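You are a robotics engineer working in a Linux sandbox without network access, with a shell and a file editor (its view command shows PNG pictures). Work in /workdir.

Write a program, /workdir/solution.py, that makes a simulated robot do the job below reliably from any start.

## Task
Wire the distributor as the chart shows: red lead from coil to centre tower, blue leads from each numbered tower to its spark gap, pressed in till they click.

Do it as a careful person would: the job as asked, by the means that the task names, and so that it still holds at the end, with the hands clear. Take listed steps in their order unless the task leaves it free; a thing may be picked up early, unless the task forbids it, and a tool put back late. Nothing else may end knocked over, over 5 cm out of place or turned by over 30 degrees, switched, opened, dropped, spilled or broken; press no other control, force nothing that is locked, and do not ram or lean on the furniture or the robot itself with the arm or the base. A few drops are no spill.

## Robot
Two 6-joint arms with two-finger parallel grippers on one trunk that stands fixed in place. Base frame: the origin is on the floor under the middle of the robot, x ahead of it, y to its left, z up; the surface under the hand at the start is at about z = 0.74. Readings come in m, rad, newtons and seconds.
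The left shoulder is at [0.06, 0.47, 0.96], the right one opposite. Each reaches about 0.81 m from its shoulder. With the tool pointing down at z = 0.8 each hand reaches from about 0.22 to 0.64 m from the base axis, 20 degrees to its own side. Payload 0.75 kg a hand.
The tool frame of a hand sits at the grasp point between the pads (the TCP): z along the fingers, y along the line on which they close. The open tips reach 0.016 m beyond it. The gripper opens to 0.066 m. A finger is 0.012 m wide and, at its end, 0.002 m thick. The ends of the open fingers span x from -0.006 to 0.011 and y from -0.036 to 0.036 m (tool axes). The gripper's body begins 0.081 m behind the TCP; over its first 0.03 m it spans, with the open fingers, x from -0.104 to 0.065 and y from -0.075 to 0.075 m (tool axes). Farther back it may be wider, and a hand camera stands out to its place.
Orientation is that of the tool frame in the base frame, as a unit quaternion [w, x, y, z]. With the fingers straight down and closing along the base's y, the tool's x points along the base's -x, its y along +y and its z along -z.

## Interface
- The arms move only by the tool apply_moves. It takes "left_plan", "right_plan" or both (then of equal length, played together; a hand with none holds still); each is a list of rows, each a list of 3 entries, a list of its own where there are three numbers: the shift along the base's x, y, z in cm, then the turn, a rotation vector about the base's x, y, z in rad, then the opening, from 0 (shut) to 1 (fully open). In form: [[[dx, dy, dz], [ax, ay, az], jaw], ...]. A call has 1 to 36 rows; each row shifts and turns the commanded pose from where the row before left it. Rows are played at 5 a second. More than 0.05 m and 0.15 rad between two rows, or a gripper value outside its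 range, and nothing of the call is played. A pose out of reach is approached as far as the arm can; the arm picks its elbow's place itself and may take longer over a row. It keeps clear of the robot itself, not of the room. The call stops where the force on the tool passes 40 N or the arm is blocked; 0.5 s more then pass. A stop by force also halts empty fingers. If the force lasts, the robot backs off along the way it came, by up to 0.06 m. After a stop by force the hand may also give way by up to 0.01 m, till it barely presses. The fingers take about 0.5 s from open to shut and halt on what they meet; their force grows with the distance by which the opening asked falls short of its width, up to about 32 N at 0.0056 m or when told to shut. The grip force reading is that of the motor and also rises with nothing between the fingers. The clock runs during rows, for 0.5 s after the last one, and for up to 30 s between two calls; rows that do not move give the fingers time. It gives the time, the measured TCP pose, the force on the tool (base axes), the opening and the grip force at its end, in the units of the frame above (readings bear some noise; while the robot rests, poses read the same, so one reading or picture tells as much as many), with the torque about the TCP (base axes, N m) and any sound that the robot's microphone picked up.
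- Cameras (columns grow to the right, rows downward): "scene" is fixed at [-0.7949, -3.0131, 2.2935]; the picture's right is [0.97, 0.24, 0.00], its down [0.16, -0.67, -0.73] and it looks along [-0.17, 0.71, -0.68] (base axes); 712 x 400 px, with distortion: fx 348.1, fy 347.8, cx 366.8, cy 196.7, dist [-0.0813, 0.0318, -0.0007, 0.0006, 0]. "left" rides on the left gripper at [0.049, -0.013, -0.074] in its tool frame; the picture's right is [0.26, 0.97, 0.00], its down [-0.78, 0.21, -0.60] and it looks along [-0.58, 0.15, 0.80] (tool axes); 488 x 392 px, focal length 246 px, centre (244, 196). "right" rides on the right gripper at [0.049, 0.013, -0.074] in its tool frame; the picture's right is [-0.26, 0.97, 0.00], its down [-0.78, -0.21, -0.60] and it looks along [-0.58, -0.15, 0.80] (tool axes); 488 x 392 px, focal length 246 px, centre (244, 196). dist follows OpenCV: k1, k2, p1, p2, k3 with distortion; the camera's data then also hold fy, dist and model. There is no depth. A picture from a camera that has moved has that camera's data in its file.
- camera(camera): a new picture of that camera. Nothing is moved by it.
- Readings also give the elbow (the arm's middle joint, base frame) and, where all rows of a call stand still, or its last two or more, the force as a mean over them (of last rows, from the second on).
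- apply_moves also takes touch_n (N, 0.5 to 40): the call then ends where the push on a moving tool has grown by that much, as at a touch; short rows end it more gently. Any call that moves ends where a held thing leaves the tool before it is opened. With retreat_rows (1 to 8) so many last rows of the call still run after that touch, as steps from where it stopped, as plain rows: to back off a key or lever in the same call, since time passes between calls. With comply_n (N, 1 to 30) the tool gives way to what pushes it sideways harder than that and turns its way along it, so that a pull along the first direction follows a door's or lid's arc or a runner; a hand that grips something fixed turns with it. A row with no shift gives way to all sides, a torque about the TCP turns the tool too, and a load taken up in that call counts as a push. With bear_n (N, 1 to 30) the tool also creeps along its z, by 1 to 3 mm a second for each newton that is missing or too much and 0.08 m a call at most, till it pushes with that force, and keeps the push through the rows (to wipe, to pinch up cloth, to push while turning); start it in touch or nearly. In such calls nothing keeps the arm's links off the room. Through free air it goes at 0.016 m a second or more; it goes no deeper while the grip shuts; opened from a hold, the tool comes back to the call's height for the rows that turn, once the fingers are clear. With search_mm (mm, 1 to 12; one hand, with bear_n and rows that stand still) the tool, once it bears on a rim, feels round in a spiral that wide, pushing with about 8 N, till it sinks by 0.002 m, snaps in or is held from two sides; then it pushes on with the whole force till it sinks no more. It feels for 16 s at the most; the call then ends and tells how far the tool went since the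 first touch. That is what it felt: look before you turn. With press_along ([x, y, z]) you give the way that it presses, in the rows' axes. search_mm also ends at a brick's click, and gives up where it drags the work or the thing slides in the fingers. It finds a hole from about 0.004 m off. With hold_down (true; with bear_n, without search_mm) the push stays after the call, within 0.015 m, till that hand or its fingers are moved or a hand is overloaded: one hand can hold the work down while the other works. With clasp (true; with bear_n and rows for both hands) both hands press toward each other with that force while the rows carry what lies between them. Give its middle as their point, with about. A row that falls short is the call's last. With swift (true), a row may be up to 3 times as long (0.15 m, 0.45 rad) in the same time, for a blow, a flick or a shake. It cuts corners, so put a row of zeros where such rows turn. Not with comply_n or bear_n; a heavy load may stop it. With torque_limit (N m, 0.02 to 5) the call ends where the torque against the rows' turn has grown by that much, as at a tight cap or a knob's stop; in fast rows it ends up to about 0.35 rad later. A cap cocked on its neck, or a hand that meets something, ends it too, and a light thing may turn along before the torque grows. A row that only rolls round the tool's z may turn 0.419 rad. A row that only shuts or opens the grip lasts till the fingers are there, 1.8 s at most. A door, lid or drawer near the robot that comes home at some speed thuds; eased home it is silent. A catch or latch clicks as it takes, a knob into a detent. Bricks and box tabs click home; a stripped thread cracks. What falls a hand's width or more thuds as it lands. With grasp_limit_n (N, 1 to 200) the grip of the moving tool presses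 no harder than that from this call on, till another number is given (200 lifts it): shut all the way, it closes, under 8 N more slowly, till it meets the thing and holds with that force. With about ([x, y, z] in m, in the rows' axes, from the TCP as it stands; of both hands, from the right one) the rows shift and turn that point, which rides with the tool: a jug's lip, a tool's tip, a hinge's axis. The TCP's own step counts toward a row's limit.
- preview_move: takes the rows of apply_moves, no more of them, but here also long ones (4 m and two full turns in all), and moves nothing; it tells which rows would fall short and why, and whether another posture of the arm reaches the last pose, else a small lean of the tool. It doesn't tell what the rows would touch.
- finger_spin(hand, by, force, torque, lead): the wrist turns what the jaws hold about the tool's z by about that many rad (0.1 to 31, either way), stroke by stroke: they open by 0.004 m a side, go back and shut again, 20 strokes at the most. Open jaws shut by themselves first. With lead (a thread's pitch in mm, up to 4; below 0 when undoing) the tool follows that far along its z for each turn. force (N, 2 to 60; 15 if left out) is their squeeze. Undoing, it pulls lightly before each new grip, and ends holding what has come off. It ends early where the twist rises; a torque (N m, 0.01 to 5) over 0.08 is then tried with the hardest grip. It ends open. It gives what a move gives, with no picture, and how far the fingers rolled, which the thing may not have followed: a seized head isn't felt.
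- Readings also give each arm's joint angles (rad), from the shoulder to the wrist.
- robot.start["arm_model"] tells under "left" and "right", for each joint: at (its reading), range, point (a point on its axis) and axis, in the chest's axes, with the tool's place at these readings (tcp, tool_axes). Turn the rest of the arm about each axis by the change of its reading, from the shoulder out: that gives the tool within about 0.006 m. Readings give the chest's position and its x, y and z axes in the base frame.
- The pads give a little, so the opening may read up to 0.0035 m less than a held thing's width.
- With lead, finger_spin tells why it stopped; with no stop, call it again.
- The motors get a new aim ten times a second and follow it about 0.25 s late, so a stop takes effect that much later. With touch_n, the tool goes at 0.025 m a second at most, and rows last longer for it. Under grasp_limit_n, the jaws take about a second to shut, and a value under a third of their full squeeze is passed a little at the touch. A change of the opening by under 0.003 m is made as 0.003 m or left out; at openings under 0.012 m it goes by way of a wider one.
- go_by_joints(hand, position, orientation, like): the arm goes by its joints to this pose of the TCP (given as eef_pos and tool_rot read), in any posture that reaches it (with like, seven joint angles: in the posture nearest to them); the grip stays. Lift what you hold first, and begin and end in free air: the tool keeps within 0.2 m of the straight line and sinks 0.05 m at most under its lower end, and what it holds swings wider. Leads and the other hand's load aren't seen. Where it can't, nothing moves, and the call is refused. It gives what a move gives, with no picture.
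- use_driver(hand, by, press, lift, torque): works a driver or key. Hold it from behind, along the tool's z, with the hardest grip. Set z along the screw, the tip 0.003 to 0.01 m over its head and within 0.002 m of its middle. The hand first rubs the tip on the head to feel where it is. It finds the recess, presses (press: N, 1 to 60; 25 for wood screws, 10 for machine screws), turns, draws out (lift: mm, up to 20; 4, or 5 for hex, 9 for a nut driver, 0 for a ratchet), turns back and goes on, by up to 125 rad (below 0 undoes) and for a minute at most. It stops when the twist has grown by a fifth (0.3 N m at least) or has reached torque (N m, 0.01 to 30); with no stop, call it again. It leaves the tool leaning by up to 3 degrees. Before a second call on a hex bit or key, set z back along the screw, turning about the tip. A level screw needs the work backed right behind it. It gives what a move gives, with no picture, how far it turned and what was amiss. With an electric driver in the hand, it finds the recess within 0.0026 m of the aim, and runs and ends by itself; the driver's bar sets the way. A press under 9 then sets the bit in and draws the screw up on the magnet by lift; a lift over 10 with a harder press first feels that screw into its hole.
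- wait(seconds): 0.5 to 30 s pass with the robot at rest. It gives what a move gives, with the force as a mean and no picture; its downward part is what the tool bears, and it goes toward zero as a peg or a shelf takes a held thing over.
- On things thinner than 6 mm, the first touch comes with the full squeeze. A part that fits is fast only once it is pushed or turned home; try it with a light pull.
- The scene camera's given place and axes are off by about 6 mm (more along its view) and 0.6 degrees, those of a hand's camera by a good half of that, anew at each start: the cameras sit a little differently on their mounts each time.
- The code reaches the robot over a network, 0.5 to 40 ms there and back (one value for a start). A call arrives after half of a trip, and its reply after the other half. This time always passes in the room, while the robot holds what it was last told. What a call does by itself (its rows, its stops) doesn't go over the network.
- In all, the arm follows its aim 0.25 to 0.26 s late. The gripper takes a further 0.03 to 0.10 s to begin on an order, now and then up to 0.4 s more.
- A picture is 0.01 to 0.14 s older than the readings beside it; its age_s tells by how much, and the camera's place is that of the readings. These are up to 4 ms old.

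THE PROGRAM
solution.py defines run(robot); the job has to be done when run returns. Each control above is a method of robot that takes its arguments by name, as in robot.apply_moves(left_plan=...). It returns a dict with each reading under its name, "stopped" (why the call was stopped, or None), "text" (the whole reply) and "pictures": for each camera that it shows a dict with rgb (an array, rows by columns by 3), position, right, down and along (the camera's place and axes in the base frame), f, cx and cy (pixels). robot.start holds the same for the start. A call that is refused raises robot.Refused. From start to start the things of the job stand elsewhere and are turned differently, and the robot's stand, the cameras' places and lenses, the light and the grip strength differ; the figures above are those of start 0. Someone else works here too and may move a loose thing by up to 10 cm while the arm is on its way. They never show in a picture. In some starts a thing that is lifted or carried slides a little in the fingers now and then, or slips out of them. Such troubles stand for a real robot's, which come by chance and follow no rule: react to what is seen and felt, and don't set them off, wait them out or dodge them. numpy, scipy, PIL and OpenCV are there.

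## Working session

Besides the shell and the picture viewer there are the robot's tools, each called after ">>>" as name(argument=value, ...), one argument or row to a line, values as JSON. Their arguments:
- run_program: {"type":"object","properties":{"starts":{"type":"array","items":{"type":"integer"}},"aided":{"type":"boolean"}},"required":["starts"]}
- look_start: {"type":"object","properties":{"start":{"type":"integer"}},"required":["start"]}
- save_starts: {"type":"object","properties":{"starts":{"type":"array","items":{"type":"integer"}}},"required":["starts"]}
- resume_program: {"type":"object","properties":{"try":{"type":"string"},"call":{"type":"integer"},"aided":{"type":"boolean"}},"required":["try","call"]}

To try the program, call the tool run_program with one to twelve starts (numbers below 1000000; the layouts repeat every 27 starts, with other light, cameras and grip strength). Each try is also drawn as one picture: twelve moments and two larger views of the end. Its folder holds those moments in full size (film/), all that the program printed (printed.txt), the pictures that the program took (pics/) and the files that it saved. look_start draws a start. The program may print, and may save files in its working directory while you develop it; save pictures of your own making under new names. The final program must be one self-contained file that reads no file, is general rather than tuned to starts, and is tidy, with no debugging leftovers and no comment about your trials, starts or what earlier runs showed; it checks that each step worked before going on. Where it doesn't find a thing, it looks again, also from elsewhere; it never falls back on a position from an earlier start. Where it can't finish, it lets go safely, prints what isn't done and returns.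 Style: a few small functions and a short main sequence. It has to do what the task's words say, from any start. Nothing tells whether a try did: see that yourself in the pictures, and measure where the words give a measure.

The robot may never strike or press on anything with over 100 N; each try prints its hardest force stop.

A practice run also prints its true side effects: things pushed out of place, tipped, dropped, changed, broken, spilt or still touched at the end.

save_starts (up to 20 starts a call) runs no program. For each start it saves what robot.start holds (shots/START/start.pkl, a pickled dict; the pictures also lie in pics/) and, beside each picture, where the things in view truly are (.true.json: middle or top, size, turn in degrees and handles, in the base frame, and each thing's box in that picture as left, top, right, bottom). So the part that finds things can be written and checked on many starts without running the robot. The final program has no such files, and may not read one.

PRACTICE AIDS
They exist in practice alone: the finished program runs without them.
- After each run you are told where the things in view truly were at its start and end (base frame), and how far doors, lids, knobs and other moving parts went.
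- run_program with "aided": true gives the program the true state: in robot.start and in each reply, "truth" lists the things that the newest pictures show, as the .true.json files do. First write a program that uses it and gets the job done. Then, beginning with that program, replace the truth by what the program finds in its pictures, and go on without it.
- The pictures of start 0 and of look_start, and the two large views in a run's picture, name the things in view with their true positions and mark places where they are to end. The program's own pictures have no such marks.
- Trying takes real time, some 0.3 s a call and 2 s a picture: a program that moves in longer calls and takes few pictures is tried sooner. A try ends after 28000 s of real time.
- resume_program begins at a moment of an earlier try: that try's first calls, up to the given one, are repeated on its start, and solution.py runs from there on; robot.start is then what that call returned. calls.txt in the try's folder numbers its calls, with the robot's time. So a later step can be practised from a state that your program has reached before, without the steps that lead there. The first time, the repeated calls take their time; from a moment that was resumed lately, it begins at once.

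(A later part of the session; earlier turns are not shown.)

```bash
cd /workdir && cat src/d_boot.py src/e_arm.py
```

```text
# ---------------------------------------------------------------- the boots

# Distance from the pin's tip and radius, in mm: chamfer, pin, body, cone.
BOOT = np.array([(0, 1.6), (1.8, 3.2), (14, 3.2), (14, 8), (38, 8), (54, 4.2)]) * MM
PIN = 14 * MM
# Spots (along, across) that should be black, brass and cable, and pairs of spots on either side of the outline.
BLACK_SPOTS = np.array([(s, t) for s in (19, 25, 31, 37) for t in (-5, 0, 5)] + [(43, -3), (43, 3), (49, 0)]) * MM
BRASS_SPOTS = np.array([(s, t) for s in (3, 6, 9) for t in (-1.5, 1.5)]) * MM
CABLE_SPOTS = np.array([(58, 0), (61, 0), (64, 0)]) * MM
FLANK_PAIRS = np.array([[(s, k * (r - 2.5)), (s, k * (r + 3))] for k in (1, -1)
                        for s, r in ((18, 8), (25, 8), (32, 8), (38, 8), (44, 6.5), (50, 5.2))]) * MM
END_PAIRS = np.array([[(s, 0), (s, t)] for s in (4, 8, 62) for t in (-7, 7)]
                     + [[(17, 6), (10, 7)], [(17, -6), (10, -7)], [(3, 0), (-4, 0)], [(49, 0), (59, 0)]]) * MM


def ramp(x, low, high):
    return np.clip((x - low) / (high - low), 0, 1)


def colour_maps(view):
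    """How black, brass, red and blue each pixel is."""
    r, g, b = cv2.GaussianBlur(view.rgb, (0, 0), 0.8).transpose(2, 0, 1)
    top = np.maximum(np.maximum(r, g), b)
    light = np.percentile(top, 92)
    scale = top + 0.04
    black = ramp(top / light, 0.62, 0.42) * ramp((top - np.minimum(np.minimum(r, g), b)) / light, 0.16, 0.08)
    brass = ramp((g - b) / scale, 0.14, 0.30) * ramp((r - g) / scale, 0.42, 0.30) * ramp((r - g) / scale, -0.04, 0.03)
    red = ramp((r - g) / scale, 0.25, 0.50)
    blue = ramp((b - r) / scale, 0.20, 0.45)
    return np.dstack([black, brass, red, blue])


def boot_scores(view, maps, tips, axis):
    """For each guess, how much it looks like a boot, and how red and how blue its cable is."""
    across = unit(np.cross(axis, tips - view.eye))

    def at(image, spots):
        return sample(image, view.project(tips[:, None] + spots[:, :1] * axis + spots[:, 1:] * across[:, None]))

    flanks, ends = (ramp(np.linalg.norm(at(view.lab, pairs[:, 0]) - at(view.lab, pairs[:, 1]), axis=2), 2, 10).mean(axis=1)
                    for pairs in (FLANK_PAIRS, END_PAIRS))
    black, brass, cable = (at(maps, spots).mean(axis=1) for spots in (BLACK_SPOTS, BRASS_SPOTS, CABLE_SPOTS))
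    return flanks * ends * black[:, 0] ** 2 * (0.5 + 0.5 * brass[:, 1]) * (0.3 + 0.7 * cable[:, 2:].max(axis=1)), cable[:, 2:]


class Boot:
    """A boot by its pin's tip and its axis, which points from the tip to the cable."""

    def __init__(self, tip, axis, colour=None):
        self.tip, self.axis, self.colour = tip, unit(axis), colour

    def at(self, distance):
        return self.tip + distance * self.axis

    def overlaps(self, other, eye):
        """Whether the two look like one boot from there."""
        mine, theirs = (unit(np.array([boot.at(s) for s in (0.022, 0.032, 0.042)]) - eye) for boot in (self, other))
        return np.linalg.norm(mine[:, None] - theirs, axis=2).min() * np.linalg.norm(self.tip - eye) < 0.008

    def edges(self, eye):
        parts = []
        for (s0, r0), (s1, r1), count in zip(BOOT[[0, 1, 3, 4]], BOOT[[1, 2, 4, 5]], (1, 6, 9, 7)):
            parts += flanks(eye, self.at(s0), self.axis, s1 - s0, r0, r1, count)
        across = unit(np.cross(self.axis, eye - self.tip))
        near = np.cross(across, self.axis)
        for (s, r), count in zip(BOOT[[0, 3, 5]], (4, 9, 5)):
            side = 1 if s > PIN or (eye - self.at(s)) @ self.axis > 0 else -1
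            a = np.linspace(-1, 1, count)[:, None]
            parts.append((self.at(s) + r * (side * np.cos(a) * near + np.sin(a) * across),
                          np.cos(a) * across - side * np.sin(a) * near))
        return joined(parts)

    def moved(self, step):
        middle, axis = self.at(0.027) + step[:3], turn(step[3:]) @ self.axis
        return Boot(middle - 0.027 * axis, axis, self.colour)

    def fitted(self, views, belief, reaches=(5, 4, 3, 2, 2)):
        """Fits the outline to the views' edges; belief(boot) gives what else is known, in standard deviations.

        Blur and the fingers falsify the boot's width, so that is left free and its length tells the range.
        """
        boot, swell = self, 0.04
        for reach in reaches:
            marks, in_sight = [], 0
            for view in views:
                points, tangents = boot.edges(view.eye)
                arms = points - boot.at(0.027)
                radial = arms - np.outer(arms @ boot.axis, boot.axis)
                pixels, normals, inside = view.outline(points + swell * radial, tangents)
                found, weight = view.nearest_edges(pixels, normals, reach)
                if view.board:
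                    inside &= ~hidden_by_board(view.board.local(points), view.board.local(view.eye))
                marks.append((view, arms, radial, found, normals, weight * inside))
                in_sight += max(inside.sum(), 0.7 * len(inside))

            def misses(x):
                middle, spin = boot.at(0.027) + x[:3], turn(x[3:6])
                return np.concatenate([((view.project(middle + (arms + x[6] * radial) @ spin.T) - found) * normals).sum(axis=1)
                                       for view, arms, radial, found, normals, _ in marks])

            def costs(x):
                miss = misses(x)
                return np.r_[np.sqrt(weights) * miss / (1 + (miss * 4 / reach) ** 2) ** 0.4,
                             belief(boot.moved(x[:6])), x[3:6], (x[6] - 0.04) / 0.08]

            weights = np.concatenate([mark[-1] for mark in marks])
            x = least_squares(costs, np.r_[np.zeros(6), swell], x_scale=[1e-3] * 3 + [0.03] * 4, max_nfev=8).x
            agree = float(weights @ (np.abs(misses(x)) < 0.8)) / in_sight
            boot, swell = boot.moved(x[:6]), x[6]
        boot.agree, boot.swell = agree, swell
        return boot


def best_boots(view, middles, axes, least, most):
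    """The boots that the view shows, out of all pairs of these middles and axes, best first."""
    maps, guesses = colour_maps(view), []

    def colours(points):
        pixels = view.project(points)
        inside = ((pixels > 0) & (pixels < view.size)).all(axis=1)
        return maps[tuple((pixels * inside[:, None]).astype(int).T[::-1])] * inside[:, None]

    middles = middles[colours(middles)[:, 0] > 0.5]
    for axis in axes:
        tips = middles[colours(middles + 0.033 * axis)[:, 2:].max(axis=1) > 0.15][:30000] - 0.027 * axis
        if len(tips):
            score, cable = boot_scores(view, maps, tips, axis)
            guesses += [(score[i], tips[i], axis, cable[i]) for i in np.flatnonzero(score > least)]
    boots = []
    for score, tip, axis, (red, blue) in sorted(guesses, key=lambda guess: -guess[0])[:3000]:
        boot = Boot(tip, axis, "red" if red > blue else "blue")
        boot.score = score
        if len(boots) < most and not any(boot.overlaps(other, view.eye) for other in boots):
            boots.append(boot)
    return boots


def likeness(view, boot):
    """How sure a fitted boot is: about 2 for a plain one, below 1 for a dark patch beside a passing cable."""
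    maps, across = colour_maps(view), unit(np.cross(boot.axis, boot.tip - view.eye))

    def at(image, spots):
        return sample(image, view.project(boot.tip + spots @ [boot.axis, across])[None])[0]

    ring = at(maps, circle(np.array([0.06, 0]), 0.011, 24, *np.eye(2))[0])[:, 2:].max(axis=1)
    passing = max(np.minimum(ring, np.roll(ring, k)).max() for k in range(9, 13))
    mottled = ramp(at(view.lab, BLACK_SPOTS * [1, 0.7]).std(axis=0).sum(), 5, 14)
    return (boot_scores(view, maps, boot.tip[None], boot.axis)[0][0] + boot.agree + 0.3 * at(maps, BRASS_SPOTS)[:, 1].max()
            - 0.5 * passing - 0.4 * mottled)


def grid(centre, *steps):
    """Points around a centre; each further argument is a step vector and how many steps to go either way."""
    points = centre[None]
    for vector, count in steps:
        points = (points[:, None] + np.arange(-count, count + 1)[:, None] * vector).reshape(-1, 3)
    return points


# ---------------------------------------------------------------- the arms

UPPER_ARM, FOREARM, HAND = np.array([0.06, 0, 0.3]), 0.3, 0.2
TIPS = np.array([0.01, 0, 0.015])
JOINT_LOW = np.array([-3.0, -1.75, 0.36, -2.75, 0.14, -2.9])
JOINT_HIGH = np.array([3.0, 1.2, 3.0, 2.75, 2.15, 2.9])
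SLACK = np.array([0.003, 0.0145, 0.0075, 0.005, 0.005, 0.004])    # how far friction lets a joint trail its aim
SAG = np.array([0, 0.021, 0.007, 0, 0, 0])                        # how far the weight takes it past its aim
STIFFNESS = np.array([300, 240, 260, 90, 90, 90])                 # N m per rad
FULL_OPENING = 0.066
# Balls that fill a finger and the rest of the left hand: x, y, z in the tool's frame and radius, in mm.
FINGER = np.array([(6, 1, 13, 2.5), (0, 1, 13, 2.5), (9, 3, 1, 3.5), (-2, 3, 1, 3.5), (13, 4.5, -13, 5), (-6, 4.5, -14, 5),
                   (16, 6, -25, 6.5), (-12, 6, -28, 6.5), (19, 7.5, -36, 8), (23, 9, -49, 10), (-20, 9, -50, 10),
                   (0, 9, -52, 10), (12, 10, -70, 12), (-12, 10, -70, 12)]) * MM
PALM = np.array([*[(x, y, -89, 13) for x in (-9, 9) for y in np.linspace(-64, 64, 8)],
                 *[(x, y, -83, 6) for x in (-16, 16) for y in (-71, 71)],
                 (0, 0, -120, 26), (0, 0, -160, 33), (0, 0, -200, 35), (54, -13, -79, 14), (33, -9, -88, 8),
                 (-42, 0, -115, 18), (-80, 0, -112, 28), (3, 0, -14, 8), (0, 0, -36, 10), (0, 0, -60, 10)]) * MM


class Arm:
    """One arm, moved in joint space; q holds its joint angles, corrected by the calibration."""

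    def __init__(self, robot, name):
        self.robot, self.name, self.side = robot, name, 1 if name == "left" else -1
        self.shoulder = np.array([0.06, 0.47 * self.side, 0.96])
        self.signs = np.array([-self.side, 1, 1, -self.side, 1, -self.side])
        self.errors = np.zeros(12)                                # joint zeros, camera's shift, camera's turn
        self.read(robot.start if f"{name}_width" in robot.start else robot.wait(seconds=0.5))
        self.slack, self.sag = SLACK, SAG
        self.aim, self.lag = self.reading - SAG, np.zeros(6)
        self.opening, self.snaps = self.width, 0
        self.mount = self.held = self.taken_at = None

    def read(self, reply):
        self.reply = reply
        self.reading = np.array(reply[f"{self.name}_joint angles"])[[0, 1, 3, 4, 5, 6]] * self.signs
        self.width = reply[f"{self.name}_width"]
        self.force = np.array(reply[f"{self.name}_contact_force"])
        self.torque = np.array(reply[f"{self.name}_wrist_torque"])

    @property
    def q(self):
        return self.reading + self.errors[:6]

    def pose(self, q=None):
        q = self.q if q is None else q
        upper = turn(EZ * q[0]) @ turn(EY * q[1])
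        fore = upper @ turn(EY * q[2])
        axes = fore @ turn(EZ * q[3]) @ turn(EY * q[4]) @ turn(EZ * q[5])
        return self.shoulder + upper @ UPPER_ARM + FOREARM * fore[:, 2] + HAND * axes[:, 2], axes

    def stretch(self, point, axes):
        return np.linalg.norm(point - HAND * axes[:, 2] - self.shoulder)

    def solve(self, point, axes):
        """The joint angles for a tool pose, or None. The wrist is always bent the same way, so it never flips."""
        wrist, span, upper = point - HAND * axes[:, 2] - self.shoulder, self.stretch(point, axes), np.linalg.norm(UPPER_ARM)
        if not 0.15 < span < 0.602:
            return None
        crook = np.arctan2(UPPER_ARM[0], UPPER_ARM[2])
        shoulder = np.arccos(wrist[2] / span) - np.arccos((upper ** 2 + span ** 2 - FOREARM ** 2) / (2 * upper * span)) - crook
        elbow = np.pi - np.arccos((upper ** 2 + FOREARM ** 2 - span ** 2) / (2 * upper * FOREARM)) + crook
        m = (turn(EZ * bearing(wrist)) @ turn(EY * (shoulder + elbow))).T @ axes
        q = np.array([bearing(wrist), shoulder, elbow, np.arctan2(m[1, 2], m[0, 2]),
                      np.arccos(np.clip(m[2, 2], -1, 1)), np.arctan2(m[2, 1], -m[2, 0])])
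        return q if (q > JOINT_LOW).all() and (q < JOINT_HIGH).all() else None

    def place(self, offset, q=None):
        """Where a point is that rides with the tool."""
        point, axes = self.pose(q)
        return point + axes @ offset

    def jacobian(self, offset, q=None, joints=6):
        """How a point that rides with the tool moves with each joint."""
        q = self.q if q is None else q
        return (np.array([self.place(offset, q + step) for step in 1e-5 * np.eye(6)[:joints]]) - self.place(offset, q)).T / 1e-5

    def path(self, start, goal, speed=1.0):
        """Joint angles on the way between two: the wrist turns evenly while the fingertips go straight."""
        first, last = self.place(TIPS, start), self.place(TIPS, goal)
        count = int(max(np.linalg.norm(last - first) / 0.014, np.abs(goal - start).max() / 0.05) / speed) + 1
        path, swing = [], min(abs(goal[3] - start[3]), 2.6)
        for share in (1 - np.cos(np.linspace(0, np.pi, count + 1)[1:])) / 2:
            q = start + share * (goal - start)
            q[4] = max(q[4] * np.cos(swing / 2) / np.cos((share - 0.5) * swing), JOINT_LOW[4])
            for _ in range(3):
                slope = self.jacobian(TIPS, q, 3)
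                miss = first + share * (last - first) - self.place(TIPS, q)
                q[:3] += np.linalg.solve(slope.T @ slope + 0.002 * np.eye(3), slope.T @ miss)
            path.append(np.clip(q, JOINT_LOW, JOINT_HIGH))
        return path[:-1] + [goal]

    def rows(self, step):
        """Moves the joints' aims by a step; gives it as one row, or as several where it is too long for that."""
        for parts in range(1, 200):
            poses = [self.pose(self.aim + share * step) for share in np.linspace(0, 1, parts + 1)]
            moves = np.array([(100 * (p1 - p0), turn_of(r1 @ r0.T)) for (p0, r0), (p1, r1) in zip(poses, poses[1:])])
            if (np.linalg.norm(moves, axis=2) < [4.2, 0.13]).all():
                break
        self.aim = self.aim + step
        return [[*move, float(np.clip(self.opening / FULL_OPENING, 0, 1))] for move in moves.tolist()]

    def command(self, steps, rest=1):
        """Plays steps of the joints' aims, and counts the snaps that are heard meanwhile."""
        rows = [row for step in list(steps) + [np.zeros(6)] * rest for row in self.rows(step)]
        for first in range(0, len(rows), 36):
            self.read(self.robot.apply_moves(**{f"{self.name}_plan": rows[first:first + 36]}))
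            text = self.reply["text"]
            self.snaps += bool(re.search(r"^heard.*(snap|click)", text, re.M))
            short = any(float(m) > 0.004 or float(rad) > 0.02 for m, rad in re.findall(r"short by ([\d.]+) m and ([\d.]+) rad", text))
            if short or self.reply["stopped"] or "commanded pose is now" in text:
                self.aim, self.lag = self.reading - self.sag * short, np.minimum(self.sag, self.slack)
                raise Trouble(f"the {self.name} arm did not get through its move ({self.reply['stopped'] or 'fell short'})")

    def take_up(self, change):
        """The step of the aims that makes this change of the joints in spite of their slack."""
        slack = np.where(np.abs(change) > 2e-4, self.slack * np.sign(change) - self.lag, 0)
        self.lag = self.lag + slack
        return change + slack

    def feel_slack(self):
        """Rocks the joints a little in free air to learn their slack and sag in this posture."""
        trails = []
        for way in np.array([[1, 1, -1, 1, 1, 1], [-1, -1, 1, -1, -1, -1]]):
            self.command([(self.reading - self.sag + way * (1.3 * SLACK + 0.004) - self.aim) / 3] * 3)
            trails.append(self.aim - self.reading)
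        self.sag, self.lag = -(trails[0] + trails[1]) / 2, (trails[1] - trails[0]) / 2
        self.slack = np.clip(np.abs(self.lag), 0.4 * SLACK, 1.6 * SLACK)
        note('  slack', (self.slack * 1e3).round(), (self.sag * 1e3).round())

    def relax(self):
        """Takes the load off the hand without moving it."""
        self.lag = np.zeros(6)
        self.command([(self.reading - self.sag - self.aim) / 3] * 3)

    def follow(self, path):
        self.command([self.take_up(step) for step in np.diff([self.q, *path], axis=0)])

    def move(self, q, speed=1.0):
        self.follow(self.path(self.q, q, speed))

    def reset(self, point, axes):
        """Goes to a pose in free air from any posture, and so learns exactly where the joints are aimed."""
        q, (*xyz, w) = self.solve(point, axes), Rotation.from_matrix(axes).as_quat()
        try:
            self.read(self.robot.go_by_joints(hand=self.name, position=point.tolist(), orientation=[w, *xyz],
                                              like=np.insert(q * self.signs, 2, 0).tolist()))
        except self.robot.Refused as refusal:
            raise Trouble(f"the {self.name} arm can't go to its rest: {refusal}")
        self.aim = q
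        self.lag = np.clip(q + self.sag - self.reading, -self.slack, self.slack)

    def go(self, point, axes=None, speed=1.0, within=0.006):
        q = self.solve(point, self.pose()[1] if axes is None else axes)
        if q is None:
            raise Trouble(f"the {self.name} arm can't reach {point.round(2)}")
        for _ in range(3):
            self.move(q, speed)
            if np.linalg.norm(self.pose()[0] - point) < within:
                break
            if np.linalg.norm(self.force) > 16:
                raise Trouble(f"something is in the {self.name} hand's way")

    def shift(self, vector, offset=np.zeros(3)):
        """A small move of a point that rides with the tool, made by the three big joints alone."""
        change = np.r_[np.linalg.solve(self.jacobian(offset)[:, :3], vector), 0, 0, 0]
        self.move(self.q + change, 0.5)

    def lean(self, spin, offset):
        """A small turn about a point that rides with the tool."""
        spins = [turn_of(self.pose(self.q + step)[1] @ self.pose()[1].T) / 1e-5 for step in 1e-5 * np.eye(6)]
        slope = np.vstack([10 * self.jacobian(offset), np.transpose(spins)])
        self.move(self.q + np.linalg.solve(slope.T @ slope + 0.003 * np.eye(6), slope.T @ np.r_[0, 0, 0, spin]), 0.4)

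    def lower(self, distance, offset):
        """Lets a point that rides with the tool down by the shoulder alone."""
        change = np.zeros(6)
        change[1] = -distance / self.jacobian(offset)[2, 1]
        step = self.take_up(change)
        step[[0, 2]] = -self.lag[[0, 2]]
        self.lag[[0, 2]] = 0
        self.command([step - change] + [change / 3] * 3)

    def grip(self, opening):
        self.opening = opening
        self.command([], rest=3)

    def release(self, opening):
        self.held = None
        self.grip(opening)

    def has_boot(self):
        return 0.011 < self.width < 0.019

    def camera_pose(self, reading, errors):
        point, axes = self.pose(reading + errors[:6])
        return point + axes @ (self.mount[0] + errors[6:9]), axes @ turn(errors[9:]) @ self.mount[1]

    def look(self):
        view = View(self.robot.camera(camera=self.name)["pictures"][self.name])
        if self.mount is None:
            w, *xyz = self.reply[f"{self.name}_tool_rot"]
            axes = Rotation.from_quat([*xyz, w]).as_matrix()
            self.mount = axes.T @ (view.eye - self.reply[f"{self.name}_eef_pos"]), axes.T @ view.axes
        view.eye, view.axes = self.camera_pose(self.reading, self.errors)
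        return view

    def seen_pose(self, view):
        """The tool's pose as it follows from a view whose camera pose has been corrected."""
        axes = view.axes @ (turn(self.errors[9:]) @ self.mount[1]).T
        return view.eye - axes @ (self.mount[0] + self.errors[6:9]), axes

    def watch_pose(self, point, heading, pitch, distance):
        """A tool pose that shows a point just beyond the fingertips."""
        axes = tool_axes(heading, pitch)
        return point - axes @ (np.array([0.0485, -0.013 * self.side, -0.074])
                               + distance * unit(np.array([-0.3, 0.1 * self.side, 0.95]))), axes

    def balls(self, point, axes, opening):
        """The hand as balls: centres and radii."""
        fingers = FINGER + [0, opening / 2, 0, 0]
        balls = np.vstack([fingers, fingers * [1, -1, 1, 1], PALM * [1, self.side, 1, 1]])
        return point + balls[:, :3] @ axes.T, balls[:, 3]
```

```bash
cd /workdir && cat src/f_bench.py src/g_grip.py
```

```text
# ---------------------------------------------------------------- the bench

# Further things to keep clear of, as boxes in the board's frame: the vacuum can and the chart's place.
KEEP_OUT = np.array([[(24, -82, 50), (73, -30, 100)], [(150, -350, 0), (400, 350, 80)], [(185, -350, 0), (400, 350, 270)]]) * MM
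STAND = np.array([0.177, 0.84])    # x and z of the front edge of the plate that carries the arms

Lead = namedtuple("Lead", "hand colour sockets side")    # side: where the free boot best hangs, 1 for left of the hand
LEADS = [Lead("left", "red", ("coil", "centre tower"), -1), Lead("left", "blue", ("gap 1", "tower 1"), 1),
         Lead("right", "blue", ("gap 2", "tower 2"), 1), Lead("right", "blue", ("gap 3", "tower 3"), -1),
         Lead("right", "blue", ("gap 4", "tower 4"), -1)]


# How a cable rises from a boot: share of the way to the other socket, height over this one in mm, and stiffness.
LEGS = {"gap": [(0, 40, 1), (0, 85, 1), (-0.02, 130, 0.6), (-0.02, 175, 0.4), (0.04, 208, 0.35), (0.2, 222, 0.35), (0.45, 205, 0.35)],
        "tower": [(0, 40, 1), (0.03, 70, 1), (0.17, 100, 0.7), (0.36, 122, 0.4), (0.55, 142, 0.35)],
        "coil": [(0, 40, 1), (0.04, 85, 1), (0.15, 125, 0.5), (0.3, 165, 0.35), (0.5, 195, 0.35)]}
LEGS["centre"] = LEGS["coil"]


@lru_cache
def obstacles(plugged):
    """The board's round parts with the boots in these sockets, points on their cables and how stiff each point is."""
    parts, cables = [ROUND_PARTS / MM], [np.zeros((0, 4))]
    for name, other in [ends for lead in LEADS for ends in (lead.sockets, lead.sockets[::-1]) if ends[0] in plugged]:
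        (x, y, z), (x1, y1, _) = SOCKETS[name], SOCKETS[other]
        parts += [(x, y, 0, z + 27, 8, 8), (x, y, 0, z + 42, 5, 5)]
        leg = np.array([(x + share * (x1 - x), y + share * (y1 - y), z + rise, stiff) for share, rise, stiff in LEGS[name.split()[0]]])
        cables += [np.linspace(a, b, 2, endpoint=False) for a, b in zip(leg, leg[1:])] + [leg[-1]]
    cables = np.vstack(cables)
    return np.vstack(parts) * MM, cables[:, :3] * MM, cables[:, 3]


class Bench:
    """The arms, the board and the sockets that hold a boot."""

    def __init__(self, robot):
        self.arms = self.left, self.right = Arm(robot, "left"), Arm(robot, "right")
        self.board, self.sightings, self.plugged = None, [], ()
        self.lead, self.lying, self.expected, self.dropped = LEADS[0], [], None, False
        self.busy, self.choice, self.failed, self.awkward = None, (None, None), [], []

    def other(self, arm):
        return self.left if arm is self.right else self.right

    def anchor(self):
        """Where the lead in hand is plugged in, while that is so at one end only; else None."""
        ends = [self.board.socket(name) for name in self.lead.sockets if name in self.plugged]
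        return ends[0] if len(ends) == 1 else None

    def seated(self):
        return [Boot(self.board.socket(name) - PIN * EZ, EZ) for name in self.plugged]

    def heading(self, arm, degrees):
        """A direction, counted from the board's x away from the arm's own side."""
        return self.board.yaw - degrees * DEG * arm.side

    def failures(self, kind, vector, within):
        """How often a choice like this has ended in a mishap."""
        return sum(np.linalg.norm(vector - other) < within for other_kind, other in self.failed if other_kind == kind)

    def clearances(self, centres, radii=0.0):
        """How far each ball is from the board, the boots in it and the chart."""
        p, parts = self.board.local(centres)[:, None], obstacles(self.plugged)[0]
        to_parts = np.maximum(np.hypot(p[..., 0] - parts[:, 0], p[..., 1] - parts[:, 1]) - (parts[:, 4] + parts[:, 5]) / 2, 0)
        to_parts = np.hypot(to_parts, np.maximum(p[..., 2] - parts[:, 3], 0))
        boxes = np.vstack([BOXES, KEEP_OUT])
        to_boxes = np.linalg.norm(np.maximum(np.maximum(boxes[:, 0] - p, p - boxes[:, 1]), 0), axis=2)
        return np.minimum(to_parts.min(axis=1), to_boxes.min(axis=1)) - radii

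    def room(self, centres, radii):
        """How far some balls are from the board, the table and the robot's stand."""
        to_stand = np.linalg.norm(np.maximum(centres[:, ::2] - STAND, 0), axis=1)
        return (np.minimum.reduce([self.clearances(centres), centres[:, 2] - TABLE + 0.008, to_stand]) - radii).min()

    def snag(self, centres, radii):
        """How badly some balls run into the cables that are in, from 0 to 1."""
        _, points, stiffness = obstacles(self.plugged)
        gaps = (cdist(points, self.board.local(centres)) - radii).min(axis=1)
        return (0.8 * stiffness * ramp(gaps, 0.012, -0.015) + 0.2 * ramp(gaps, 0.06, 0) ** 2).max(initial=0)

    def strain(self, arm, point, axes, opening, room=0.003):
        """How awkward a tool pose is: 0 when it is easy, above 10 when it is out of the question."""
        q = arm.solve(point, axes)
        if q is None:
            return 100.0
        balls = arm.balls(point, axes, opening)
        return float(4 * ramp(arm.stretch(point, axes), 0.58, 0.602) + 3 * ramp(q[4], 0.35, 0.14) + 3 * ramp(abs(q[3]), 2.4, 2.75)
                     + 8 * max(0.0, 1 - self.room(*balls) / room) ** 2 + 8 * self.snag(*balls))

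    def easiest(self, arm, choices, room=0.003, swing=0.0, opening=None):
        """Of some (cost, pose, ...), the one with the least cost, strain and turning of the forearm."""
        def total(choice):
            q = arm.solve(*choice[1])
            if q is None:
                return np.inf
            return choice[0] + self.strain(arm, *choice[1], opening or max(arm.opening, arm.width), room) + swing * abs(q - arm.q)[3]

        return min(choices, key=total)

    def nearly(self, arm, point, axes, step=0.07):
        """A pose, leaned a little where that suits the wrist better."""
        return self.easiest(arm, [((abs(lean) + abs(veer)) / step, (point, turn(EZ * veer) @ turn(axes[:, 1] * lean) @ axes))
                                  for lean in np.arange(-3, 4) * step for veer in np.arange(-3, 4) * step], 0.002, 1.0)[1]

    def leeway(self, arm, q):
        """How far the hand and its boot are from the board and the cables, and a lead that is half in from being taut."""
        (centres, radii), slack = arm.balls(*arm.pose(q), arm.opening if arm.held is None else arm.width), 1
        if arm.held is not None:
            boot = [arm.place(arm.held.at(s), q) for s in (0, 0.02, 0.04)]
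            centres, radii = np.vstack([centres, boot]), np.r_[radii, 0, 0.008, 0.008]
            if self.anchor() is not None:
                slack = (0.2 if self.lead.colour == "red" else 0.26) - np.linalg.norm(boot[1] - self.anchor())
        return min(self.room(centres, radii), 0.015) - 0.03 * self.snag(centres, radii) + 0.3 * min(slack, 0)

    def travel(self, arm, point, axes, speed=1.5, within=0.02):
        """Goes to a pose by the shortest way that leaves enough leeway: straight, or lifted and drawn back at its ends."""
        ends = [arm.pose(), (point, axes)]
        goal = arm.solve(point, axes)
        if goal is None:
            raise Trouble(f"the {arm.name} arm can't reach {point.round(2)}")
        ways = []
        for lift, *backs in ((0,), (0, 0, 0), (0.03, 0, 0), (0, 0.05, 0.05), (0.02, 0.11), (0.04, 0.05, 0.05), (0.02, 0, 0.11),
                             (0.02, 0.11, 0.11), (0.08, 0.15), (0.1, 0.05, 0.05), (0.02, 0.18, 0.18), (0.1, 0.15, 0.15)):
            vias = [arm.solve(np.r_[p[:2], max(ends[0][0][2], point[2]) + lift] - back * level(bearing(a[:, 2] - a[:, 0])), a)
                    for (p, a), back in zip(ends, backs)]
            stops = [arm.q, *[via for via in vias if via is not None], goal]
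            path = [q for a, b in zip(stops, stops[1:]) for q in arm.path(a, b, speed)]
            tips = np.array([arm.place(TIPS, q) for q in path])
            wanted = np.minimum.reduce([np.full(len(path), 0.015)] + [
                self.leeway(arm, q) + 0.2 * np.linalg.norm(tips - arm.place(TIPS, q), axis=1) for q in (arm.q, goal)])
            ways.append((min([self.leeway(arm, q) for q in path] - wanted) - 0.0002 * len(ways), path))
            if ways[-1][0] > -0.004:
                break
        margin, path = max(ways, key=lambda way: way[0])
        if len(ways) > 1: note('  way', len(ways), margin / MM)
        arm.follow(path)
        if np.linalg.norm(arm.pose()[0] - point) > within:
            arm.go(point, axes, 0.6, within)

    def park_pose(self, arm):
        return np.array([0.24, 0.47 * arm.side, 1.04]), tool_axes(-0.3 * arm.side, 15 * DEG)

    def park(self, arm):
        self.travel(arm, *self.park_pose(arm))
        arm.opening = FULL_OPENING
        arm.reset(*self.park_pose(arm))

    def use(self, arm):
        """Makes this the arm that works, and gets the other out of its way."""
        if self.busy not in (None, arm):
            self.travel(self.busy, *self.park_pose(self.busy), 2)
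        self.busy = arm

    def calibrate(self):
        """Fits the board's place, the joints' zeros and the cameras' mounts to all sightings of the board."""
        spread = np.tile(np.repeat([0.04, 0.002, 0.004], [6, 3, 3]), 2)

        def misfit(x):
            board, errors = Board(*x[:3]), {self.left: x[3:15], self.right: x[15:]}
            rows = []
            for arm, reading, eye, axes in self.sightings:
                model_eye, model_axes = arm.camera_pose(reading, errors[arm])
                rows += [(board.world(eye) - model_eye) / MM, turn_of(board.axes @ axes @ model_axes.T) / (0.2 * DEG)]
            return np.r_[np.concatenate(rows), x[3:] / spread, x[2] / 0.2]

        start = np.r_[self.board.origin[:2], self.board.yaw, self.left.errors, self.right.errors]
        x = least_squares(misfit, start, loss="soft_l1", f_scale=2, x_scale=0.01, max_nfev=15).x
        self.board, self.left.errors, self.right.errors = Board(*x[:3]), x[3:15], x[15:]

    def find_board(self, arm):
        """Looks for the board without knowing where it is, from several places if need be."""
        for y, heading in ((0.16, -20), (0.05, -10), (0.28, -25), (0.05, -30), (0.14, -40)):
            y = arm.side * np.clip(y + (self.board.origin[1] * arm.side if self.board else 0), 0, 0.4)
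            arm.go(np.array([0.26, y, 1.06]), tool_axes(heading * arm.side * DEG, 8 * DEG), 1.5, 0.03)
            view = arm.look()
            agree, eye, axes = search_board(view)
            if agree > 280:
                if self.board is None:
                    yaw = turn_of(view.axes @ axes.T)[2]
                    self.board = Board(*(view.eye - turn(EZ * yaw) @ eye)[:2], yaw)
                self.sightings.append((arm, arm.reading, eye, axes))
                return self.calibrate()
        raise Trouble("the board is nowhere to be seen")

    def survey(self):
        """Finds the board, and calibrates each arm by looking at it from several sides."""
        for arm in self.arms:
            arm.reset(*self.park_pose(arm))
            arm.feel_slack()
        for arm in self.arms:
            self.find_board(arm)
            for heading, pitch, distance in ((50, -10, 0.36), (35, 30, 0.31), (5, 50, 0.31), (45, 55, 0.30), (80, 45, 0.32)):
                pose = arm.watch_pose(self.board.world(np.array([0, 0, 0.08])),
                                      self.heading(arm, heading), pitch * DEG, distance)
                if self.strain(arm, *pose, FULL_OPENING, 0.04) < 7:
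                    self.travel(arm, *pose, 2)
                    view = arm.look()
                    _, pixels, normals = self.board.edges(view)
                    (du, dv), _ = view.best_shift(pixels, normals, 30)
                    view.axes = view.axes @ turn(np.array([dv, -du, 0]) / view.f)
                    if self.board.align(view, (8, 6, 5, 4, 3, 2, 2)) > 230:
                        self.sightings.append((arm, arm.reading, self.board.local(view.eye), self.board.axes.T @ view.axes))
                        self.calibrate()
            self.park(arm)

    def close_look(self, arm):
        """A view from near the board, with the camera's pose corrected by the board's edges."""
        view = arm.look()
        points, pixels, normals = self.board.edges(view)
        view.agree, view.board = 0, self.board
        if len(points) > 30:
            (du, dv), _ = view.best_shift(pixels, normals, 12)
            distance = np.median((points - view.eye) @ view.axes[:, 2])
            view.eye = view.eye - view.axes @ np.array([du, dv, 0]) * distance / view.f
            view.agree = self.board.align(view, (5, 4, 3, 2, 2), 0.002, 0.008)
        return view

    def aim_at(self, arm, point, heading, pitch, distance):
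        """Turns the open hand's camera to a point, from about this side; tells whether it could."""
        arm.opening = FULL_OPENING
        pose = self.easiest(arm, [((abs(veer) + abs(lean)) * 4, arm.watch_pose(point, heading + veer, pitch + lean, distance + back))
                                  for veer in np.arange(-4, 5) * 0.15 for lean in np.arange(-3, 3) * 0.15 for back in (0, 0.04)],
                            0.02, 0.3)[1]
        if self.strain(arm, *pose, FULL_OPENING, 0.02) > 7:
            return False
        self.travel(arm, *pose)
        return True

# ---------------------------------------------------------------- holding a boot

TILT = 38 * DEG        # the fingers slant toward the pin, so that the camera sees it and the hand clears the posts
TILTS = np.array([22, 30, 38]) * DEG
BENDS = np.arange(-50, 51) * DEG
GRIP_AT = 0.032        # from the pin's tip


def grip_pose(boot, toward, tilt, depth=None):
    """The tool pose that takes a boot from a given side; the boot's axis passes depth beyond the TCP."""
    depth = depth or 0.008 + 0.003 * ramp(boot.axis[2], 0.7, 0.4)
    toward = unit(toward - (toward @ boot.axis) * boot.axis)
    z = np.cos(tilt) * toward - np.sin(tilt) * boot.axis
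    x = -np.cos(tilt) * boot.axis - np.sin(tilt) * toward
    return boot.at(GRIP_AT) - depth * z, np.c_[x, np.cross(z, x), z]


def carried(boot, point, axes):
    return Boot(point + axes @ boot.tip, axes @ boot.axis, boot.colour)


def in_tool(boot, point, axes):
    return Boot((boot.tip - point) @ axes, boot.axis @ axes, boot.colour)


def carry_pose(held, tip, axis, toward):
    """The tool pose that gives the held boot this place and axis, with the hand looking toward a direction."""
    forward = unit(np.cross(EY, held.axis))
    forward *= np.sign(forward[2])
    axes = np.c_[toward, np.cross(axis, toward), axis] @ np.c_[forward, np.cross(held.axis, forward), held.axis].T
    return tip - axes @ held.tip, axes


def upright_pose(held, tip, heading):
    return carry_pose(held, tip, EZ, level(heading))


def refind(view, boot, spread, belief, least=0.45, others=()):
    """Finds a boot again near where it is expected, without taking one of the others for it."""
    sight = unit(boot.at(0.027) - view.eye)
    across = unit(np.cross(boot.axis, sight))
    count = int(spread / 0.002)
< truncated lines 272-320 >
...LE - 0.008) / 0.006]


def clutter(view, boot):
    """How much lies across the boot or where the fingers have to go."""
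    maps, across = colour_maps(view), unit(np.cross(EZ, boot.axis))
    beside = [grid(boot.at(0.028) + 0.0145 * side * across, (boot.axis * 0.003, 4), (across * 0.002, 1)) for side in (1, -1)]
    upon = grid(boot.at(0.025), (boot.axis * 0.002, 10))
    return (sum(sample(maps, view.project(spots)[None])[0][:, [0, 2, 3]].max(axis=1).mean() for spots in beside)
            + 3 * sample(maps, view.project(upon)[None])[0][:, 2:].max(axis=1).mean())


def blue_beside(bench, view, boot):
    """How much blue cable lies on and round a boot; the board's plate is blue too, and left out."""
    spots = grid(boot.at(0.027), (boot.axis * 0.003, 10), (unit(np.cross(EZ, boot.axis)) * 0.003, 4))
    return (sample(colour_maps(view), view.project(spots)[None])[0][:, 3] * (bench.clearances(spots) > 0.015)).mean()


def cable_fan(view, boot):
    """For each of BENDS, how much cable lies on a line that leaves the boot at that angle."""
    lines = [boot.at(0.054) + np.outer(np.arange(0.01, 0.15, 0.004), level(bearing(boot.axis) + angle)) for angle in BENDS]
    cable = sample(colour_maps(view), view.project(np.array(lines) * [1, 1, 0] + (TABLE + 0.004) * EZ))
    return np.convolve(cable[..., 2 if boot.colour == "red" else 3].sum(axis=1), [1, 2, 1], "same")


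def boots_on_table(bench, arm, x=0.22):
    """Looks over the table on this arm's side and before the board."""
    boots = []
    arm.opening = FULL_OPENING
    for offset in (0.46, 0.31, 0.14):
        y = np.clip(bench.board.origin[1] + offset * arm.side, -0.52, 0.52)
        bench.travel(arm, *bench.nearly(arm, np.array([x, y, 1.02]), tool_axes(0, 4 * DEG)), 2)
        view = arm.look()
        middles = grid(np.array([x + 0.15, y, TABLE + 0.009]), (EX * 0.003, 80), (EY * 0.003, 90))
        for guess in best_boots(view, middles, [level(a) for a in np.arange(0, 360, 10) * DEG], 0.2, 10):
            boot = guess.fitted([view], lying, (3, 2, 2))
            if boot.agree > 0.5 and bench.clearances(boot.at(0.027)[None])[0] > 0:
                boot.clutter, boot.cable = clutter(view, boot), cable_fan(view, boot)
                boot.tangled = boot.colour == "red" and blue_beside(bench, view, boot) > 0.05
                boots.append(boot)
    distinct = []
    for boot in sorted(boots, key=lambda b: -b.agree):
        same = [other for other in distinct if np.linalg.norm(boot.at(0.027) - other.at(0.027)) < 0.013]
        if same:
            same[0].cable = np.maximum(same[0].cable, boot.cable)
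        else:
            distinct.append(boot)
    return distinct


Lie = namedtuple("Lie", "side bend untidy")    # side of the other boot and bend of the lead, both positive to the left


def how_they_lie(boots):
    """Pairs the boots by their places; gives for each how its lead lies."""
    def mismatch(pair):
        a, b = pair
        gap = b.tip - a.tip
        return abs(np.linalg.norm(gap) - 0.044) / 0.02 + abs(gap @ unit(a.axis + b.axis)) / 0.015 + np.linalg.norm(a.axis - b.axis) / 0.2

    lies = {}
    for a, b in sorted(combinations(boots, 2), key=mismatch):
        if a.colour == b.colour and a not in lies and b not in lies and np.linalg.norm(a.tip - b.tip) < 0.12:
            for one, other in ((a, b), (b, a)):
                side = np.sign(np.cross(one.axis, other.at(0.04) - one.at(0.04))[2])
                lies[one] = Lie(side, BENDS[(a.cable + b.cable).argmax()], min(mismatch((a, b)), 4))
    return {boot: lies.get(boot, Lie(0, 0, 4)) for boot in boots}


def table_grip(boot, tilt):
    """The grip on a lying boot that brings the fingertips just down to the table."""
    return grip_pose(boot, -EZ, tilt, 0.016 + 0.006 * np.tan(abs(tilt)) - 0.0075 / np.cos(tilt))


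def pick_up(bench, arm, boot, tilt, others):
    """Takes a boot from the table and lifts it; the fingers go down midway between it and its neighbours."""
    gap = min([np.linalg.norm(other.at(s) - boot.at(GRIP_AT)) for other in others if other is not boot
               for s in (0.015, 0.025, 0.035)] + [0.03])
    point, axes = table_grip(boot, tilt)
    arm.opening = 0.05
    bench.travel(arm, *bench.nearly(arm, point + 0.15 * EZ, axes), 2)
    for height, spread, arm.opening in ((0.07, 0.016, 0.05), (0.025, 0.008, max(gap - 0.002, 0.021))):
        arm.go(point + height * EZ, axes, 1, 0.004)
        boot = refind(arm.look(), boot, spread, lying)
        point, axes = table_grip(boot, tilt)
    arm.go(point + 0.012 * EZ, axes, 0.5, 0.0015)
    arm.shift(point - arm.pose()[0])
    shut_on(arm, boot, (point, axes))
    lift_lead(bench, arm, boot)


def lift_lead(bench, arm, boot):
    """Draws the lead out from under what may lie on it, unless it reaches onto the board, and lifts it."""
    point, axes = arm.pose()
    if bench.clearances(np.array([boot.at(s) for s in np.arange(0, 0.2, 0.02)]) + 0.035 * EZ).min() > 0.02:
        point = point - np.clip(point[0] - 0.27, 0, 0.08) * level(bearing(boot.axis))
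        arm.go(*bench.nearly(arm, point + 0.025 * EZ, axes), 0.6, 0.02)
    arm.go(*bench.nearly(arm, point + 0.05 * EZ, axes), 0.6, 0.02)
    bench.travel(arm, *bench.easiest(arm, [(abs(x - 0.33) * 20, (np.array([x, point[1], 0.98]), axes))
                                           for x in np.arange(0.2, 0.5, 0.02)])[1], 1.2)


def put_down(bench, arm, side=0):
    """Lays the held lead on the freest part of the table on this arm's side, trailing its free end on a given side."""
    def crowding(tip):
        mine = grid(tip + 0.03 * EX, (EX * 0.03, 1), (EY * 0.044, 1))
        gaps = [np.linalg.norm(mine - boot.at(s), axis=1).min() for boot in bench.lying for s in np.arange(0, 0.25, 0.02)]
        return -min(gaps + [0.05]) * 100 + abs(tip[0] - 0.26) * 10 + abs(tip[1] - bench.board.origin[1])

    tips = [np.array([x, y, TABLE + 0.013]) for x in (0.22, 0.26, 0.3, 0.34) for y in np.arange(0, 0.53, 0.02) * arm.side
            if (y - bench.board.origin[1]) * arm.side > 0.23]
    point, axes = bench.easiest(arm, [(crowding(tip), carry_pose(arm.held, tip, EX, -EZ)) for tip in tips])[1]
    bench.travel(arm, *bench.nearly(arm, point + [0.05, 0.06 * side, 0.2], axes))
    arm.go(*bench.nearly(arm, point + [0.05, 0.05 * side, 0.07], axes), 1, 0.02)
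    arm.go(*bench.nearly(arm, point + 0.015 * EZ, axes), 1, 0.008)
    arm.go(point, axes, 0.7, 0.02)
    bench.choice = "boot", arm.place(arm.held.tip)
    arm.release(0.03)
    arm.go(*bench.nearly(arm, point + 0.12 * EZ, axes), 1, 0.03)


# ---------------------------------------------------------------- boots that hang or lean anywhere

def loose_boots_in(bench, view, centre, radius, colour, known):
    """What one view shows of boots near a point, other than those known."""
    ahead = level(bearing(centre - view.eye))
    sight, across, count = unit(centre - view.eye), np.cross(EZ, ahead), int(radius / 0.003)
    middles = grid(centre, (sight * 0.025, count // 9), (across * 0.003, count), (np.cross(sight, across) * 0.003, count))
    middles = middles[(np.linalg.norm(middles - centre, axis=1) < radius) & (middles[:, 2] > TABLE - 0.01)]
    axes = [unit(axis + slant * sight) for axis in fan(across, sight, 9 * DEG, 20) for slant in (0, 0.8)]
    guesses = [guess for guess in best_boots(view, middles, axes, 0.1, 24)
               if guess.colour == colour and not any(guess.overlaps(boot, view.eye) for boot in known)]
    boots = []
    for guess in guesses[:8]:
        boot = guess.fitted([view], lambda b: (b.axis - guess.axis) / 0.4)
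        boot.score, boot.eye = likeness(view, boot), view.eye
        boots.append(boot)
    return [boot for boot in boots if boot.score > 0.6]


def crossed(first, second):
    """The boot in space that fits two sightings best, scored by them and by how well they agree."""
    def misses(step):
        boot = first.moved(step)
        return np.concatenate([np.cross(unit(seen.at(s) - seen.eye), boot.at(s) - seen.eye) / 0.007
                               for seen in (first, second) for s in (0.002, 0.052)] + [step[3:] * 0.2])

    fit = least_squares(misses, np.zeros(6), x_scale=[0.01] * 3 + [0.3] * 3, max_nfev=20)
    boot = first.moved(fit.x)
    boot.score = first.score + second.score - np.linalg.norm(fit.fun)
    return boot


def locate(bench, views, centre, radius, colour, known):
    """Takes one view after another till two of them, from different sides, agree on a loose boot; else gives None."""
    seen, boots = [], []
    for count, view in enumerate(views):
        new = loose_boots_in(bench, view, centre, radius, colour, known)
        boots += [crossed(a, b) for a in seen for b in new if unit(a.tip - a.eye) @ unit(b.tip - b.eye) < 0.97]
        boots = [boot for boot in boots if bench.room(boot.at(0.027)[None], 0) > 0 and np.linalg.norm(boot.at(0.027) - centre) < radius
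                 and all(np.linalg.norm(boot.at(0.027) - other.at(0.027)) > 0.012 for other in known)]
        seen += new
        note('seen', [(round(b.score, 2), round(b.agree, 2)) for b in new], 'pairs', sorted([round(b.score, 2) for b in boots])[::-1][:3])
        best = max(boots, key=lambda boot: boot.score - 4 * np.linalg.norm(boot.at(0.027) - centre), default=None)
        if best and best.score > max(2.2 - 0.2 * count, 1.5):
            return best
    return None


def find_loose(bench, arm, centre, radius, colour, heading):
    """Looks for a loose boot near a point; one found from afar is looked at again from nearby."""
    def views():
        for veer, pitch in ((20, 48), (-20, 48), (0, 15), (55, 45), (-55, 45)):
            if bench.aim_at(arm, centre, heading + veer * DEG, pitch * DEG - (radius > 0.15) * 0.4, 0.12 + min(radius, 0.2)):
                yield bench.close_look(arm)

    bench.use(arm)
    boot = locate(bench, views(), centre, radius, colour, bench.seated() + bench.lying)
    if boot and radius > 0.15:
        return find_loose(bench, arm, boot.at(0.027), 0.07, colour, heading) or boot
    return boot


def usual_free_boot(held, lead):
    """Where the free boot of a lead without kinks hangs, in the tool's frame."""
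    aside, drop = (0.045, 0.03) if lead.colour == "red" else (0.058, 0.08)
    return Boot(held.tip + aside * lead.side * EY - drop * held.axis, held.axis + 0.2 * lead.side * EY, lead.colour)


def showing_pose(bench, arm, tip, degrees):
    return bench.easiest(arm, [(5 * abs(veer), upright_pose(arm.held, tip, bench.heading(arm, degrees) + veer))
                               for veer in np.arange(-2, 3) * 0.1])[1]


def shown_boot(bench, arm, tip, headings, drop):
    """Turns the upright lead before the other hand's camera; gives a boot that hangs from it, in the tool's frame."""
    point, axes = upright_pose(arm.held, tip, bench.heading(arm, 55))

    def views():
        for pose in (showing_pose(bench, arm, tip, degrees) for degrees in headings):
            if arm.solve(*pose) is not None:
                bench.travel(arm, *pose)
                view, (now, turned) = bench.other(arm).look(), arm.pose()
                view.eye, view.axes = point + axes @ ((view.eye - now) @ turned), axes @ turned.T @ view.axes
                yield view

    boot = locate(bench, views(), tip - drop * EZ, 0.16 + 0.6 * drop, arm.held.colour, [carried(arm.held, point, axes)])
    return boot and in_tool(boot, point, axes)


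def free_boot(bench, arm, lead):
    """How the held lead's other boot hangs. A kinked lead flops over, and is held higher to be seen."""
    watcher = bench.other(arm)
    tip = min((np.array([x, bench.board.origin[1] + 0.24 * arm.side, 0.94]) for x in (0.32, 0.28, 0.36, 0.4, 0.24)),
              key=lambda tip: round(sum(bench.strain(arm, *showing_pose(bench, arm, tip, degrees), arm.width) for degrees in (55, 95))))
    bench.travel(arm, *showing_pose(bench, arm, tip, 55))
    any(bench.aim_at(watcher, tip - 0.02 * EZ, bench.heading(watcher, 75), 42 * DEG, distance) for distance in (0.28, 0.36))
    boot = shown_boot(bench, arm, tip, (55, 95, 20), 0) or shown_boot(bench, arm, tip + 0.14 * EZ, (20, 55, 95, 120, 75), 0.17)
    bench.travel(watcher, *bench.park_pose(watcher), 2)
    measure_held(arm, arm.look())
    U = upright_pose(arm.held, 0 * EZ, 0)[1]; note('free', *([(U @ (boot.at(.027) - arm.held.at(.027)) / MM).round(), (U @ boot.axis).round(2)] if boot else ['unseen']))
    return boot or usual_free_boot(arm.held, lead)


Grip = namedtuple("Grip", "cost arm toward tilt opening")


def loose_grip(bench, boot, onward, step=6):
    """The best way to take a loose boot; onward gives for each arm and slant what follows: its cost and heading."""
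    best = Grip(200, bench.left, EX, TILT, 0.028)
    for (arm, tilt), (later, heading) in sorted(onward.items(), key=lambda item: item[1]):
        for toward in fan(unit(np.cross(boot.axis, [0.6, 0.8, 0.001])), boot.axis, step * DEG, 180 // step):
            point, axes = grip_pose(boot, toward, tilt)
            for opening, extra in ((0.028, 0), (0.022, 1.5)):
                cost = later + extra + np.linalg.norm(toward - level(heading)) + 5 * bench.failures(arm.name, toward, 0.4)
                cost += 200 * (axes[2, 2] > 0.1)
                for back, share in ((0, 1), (0.028, 0.5), (0.06, 0.3)):
                    if cost < best.cost:
                        cost += share * min(bench.strain(arm, point - back * axes[:, 2], axes, opening + 0.2 * max(back - 0.028, 0), 0.009),
                                            100 if back == 0 else 20)
                if cost < best.cost:
                    best = Grip(cost, arm, toward, tilt, opening)
    return best


def take_loose(bench, boot, grip):
    """Closes in on a loose boot by sight and takes it."""
    cost, arm, toward, tilt, opening = grip
    note('take', arm.name[0], (bench.board.local(boot.at(0.027)) / MM).round(), boot.axis.round(2), 'cost', cost, 'h', round(bearing(toward) / DEG), toward[2], round(tilt / DEG), round(opening / MM))
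    bench.use(arm)
    bench.choice = arm.name, toward
    for distance, spread, arm.opening in ((0.085, 0.02, 0.055), (0.055, 0.016, 0.04), (0.028, 0.012, opening)):
        point, axes = grip_pose(boot, toward, tilt)
        bench.travel(arm, *bench.nearly(arm, point - distance * axes[:, 2], axes), 1.2, 0.12 * distance)
        view, before = bench.close_look(arm), boot
        with suppress(Trouble):
            boot = refind(view, boot, spread, lambda b: np.r_[(b.axis - before.axis) / 0.1, (b.tip - before.tip) / 0.008],
                          0.38, bench.seated())
            note('refound', (bench.board.local(boot.at(0.027)) / MM).round(), boot.axis.round(2), boot.agree)
    point, axes = grip_pose(boot, toward, tilt)
    if bench.room(*arm.balls(point, axes, 0.02)) < -0.004:
        raise Trouble("there is no room for the fingers at the loose boot")
    arm.go(*bench.nearly(arm, point + arm.pose()[0] - arm.seen_pose(view)[0], axes, 0.02), 0.5, 0.0025)
    shut_on(arm, boot, (point, axes))
```

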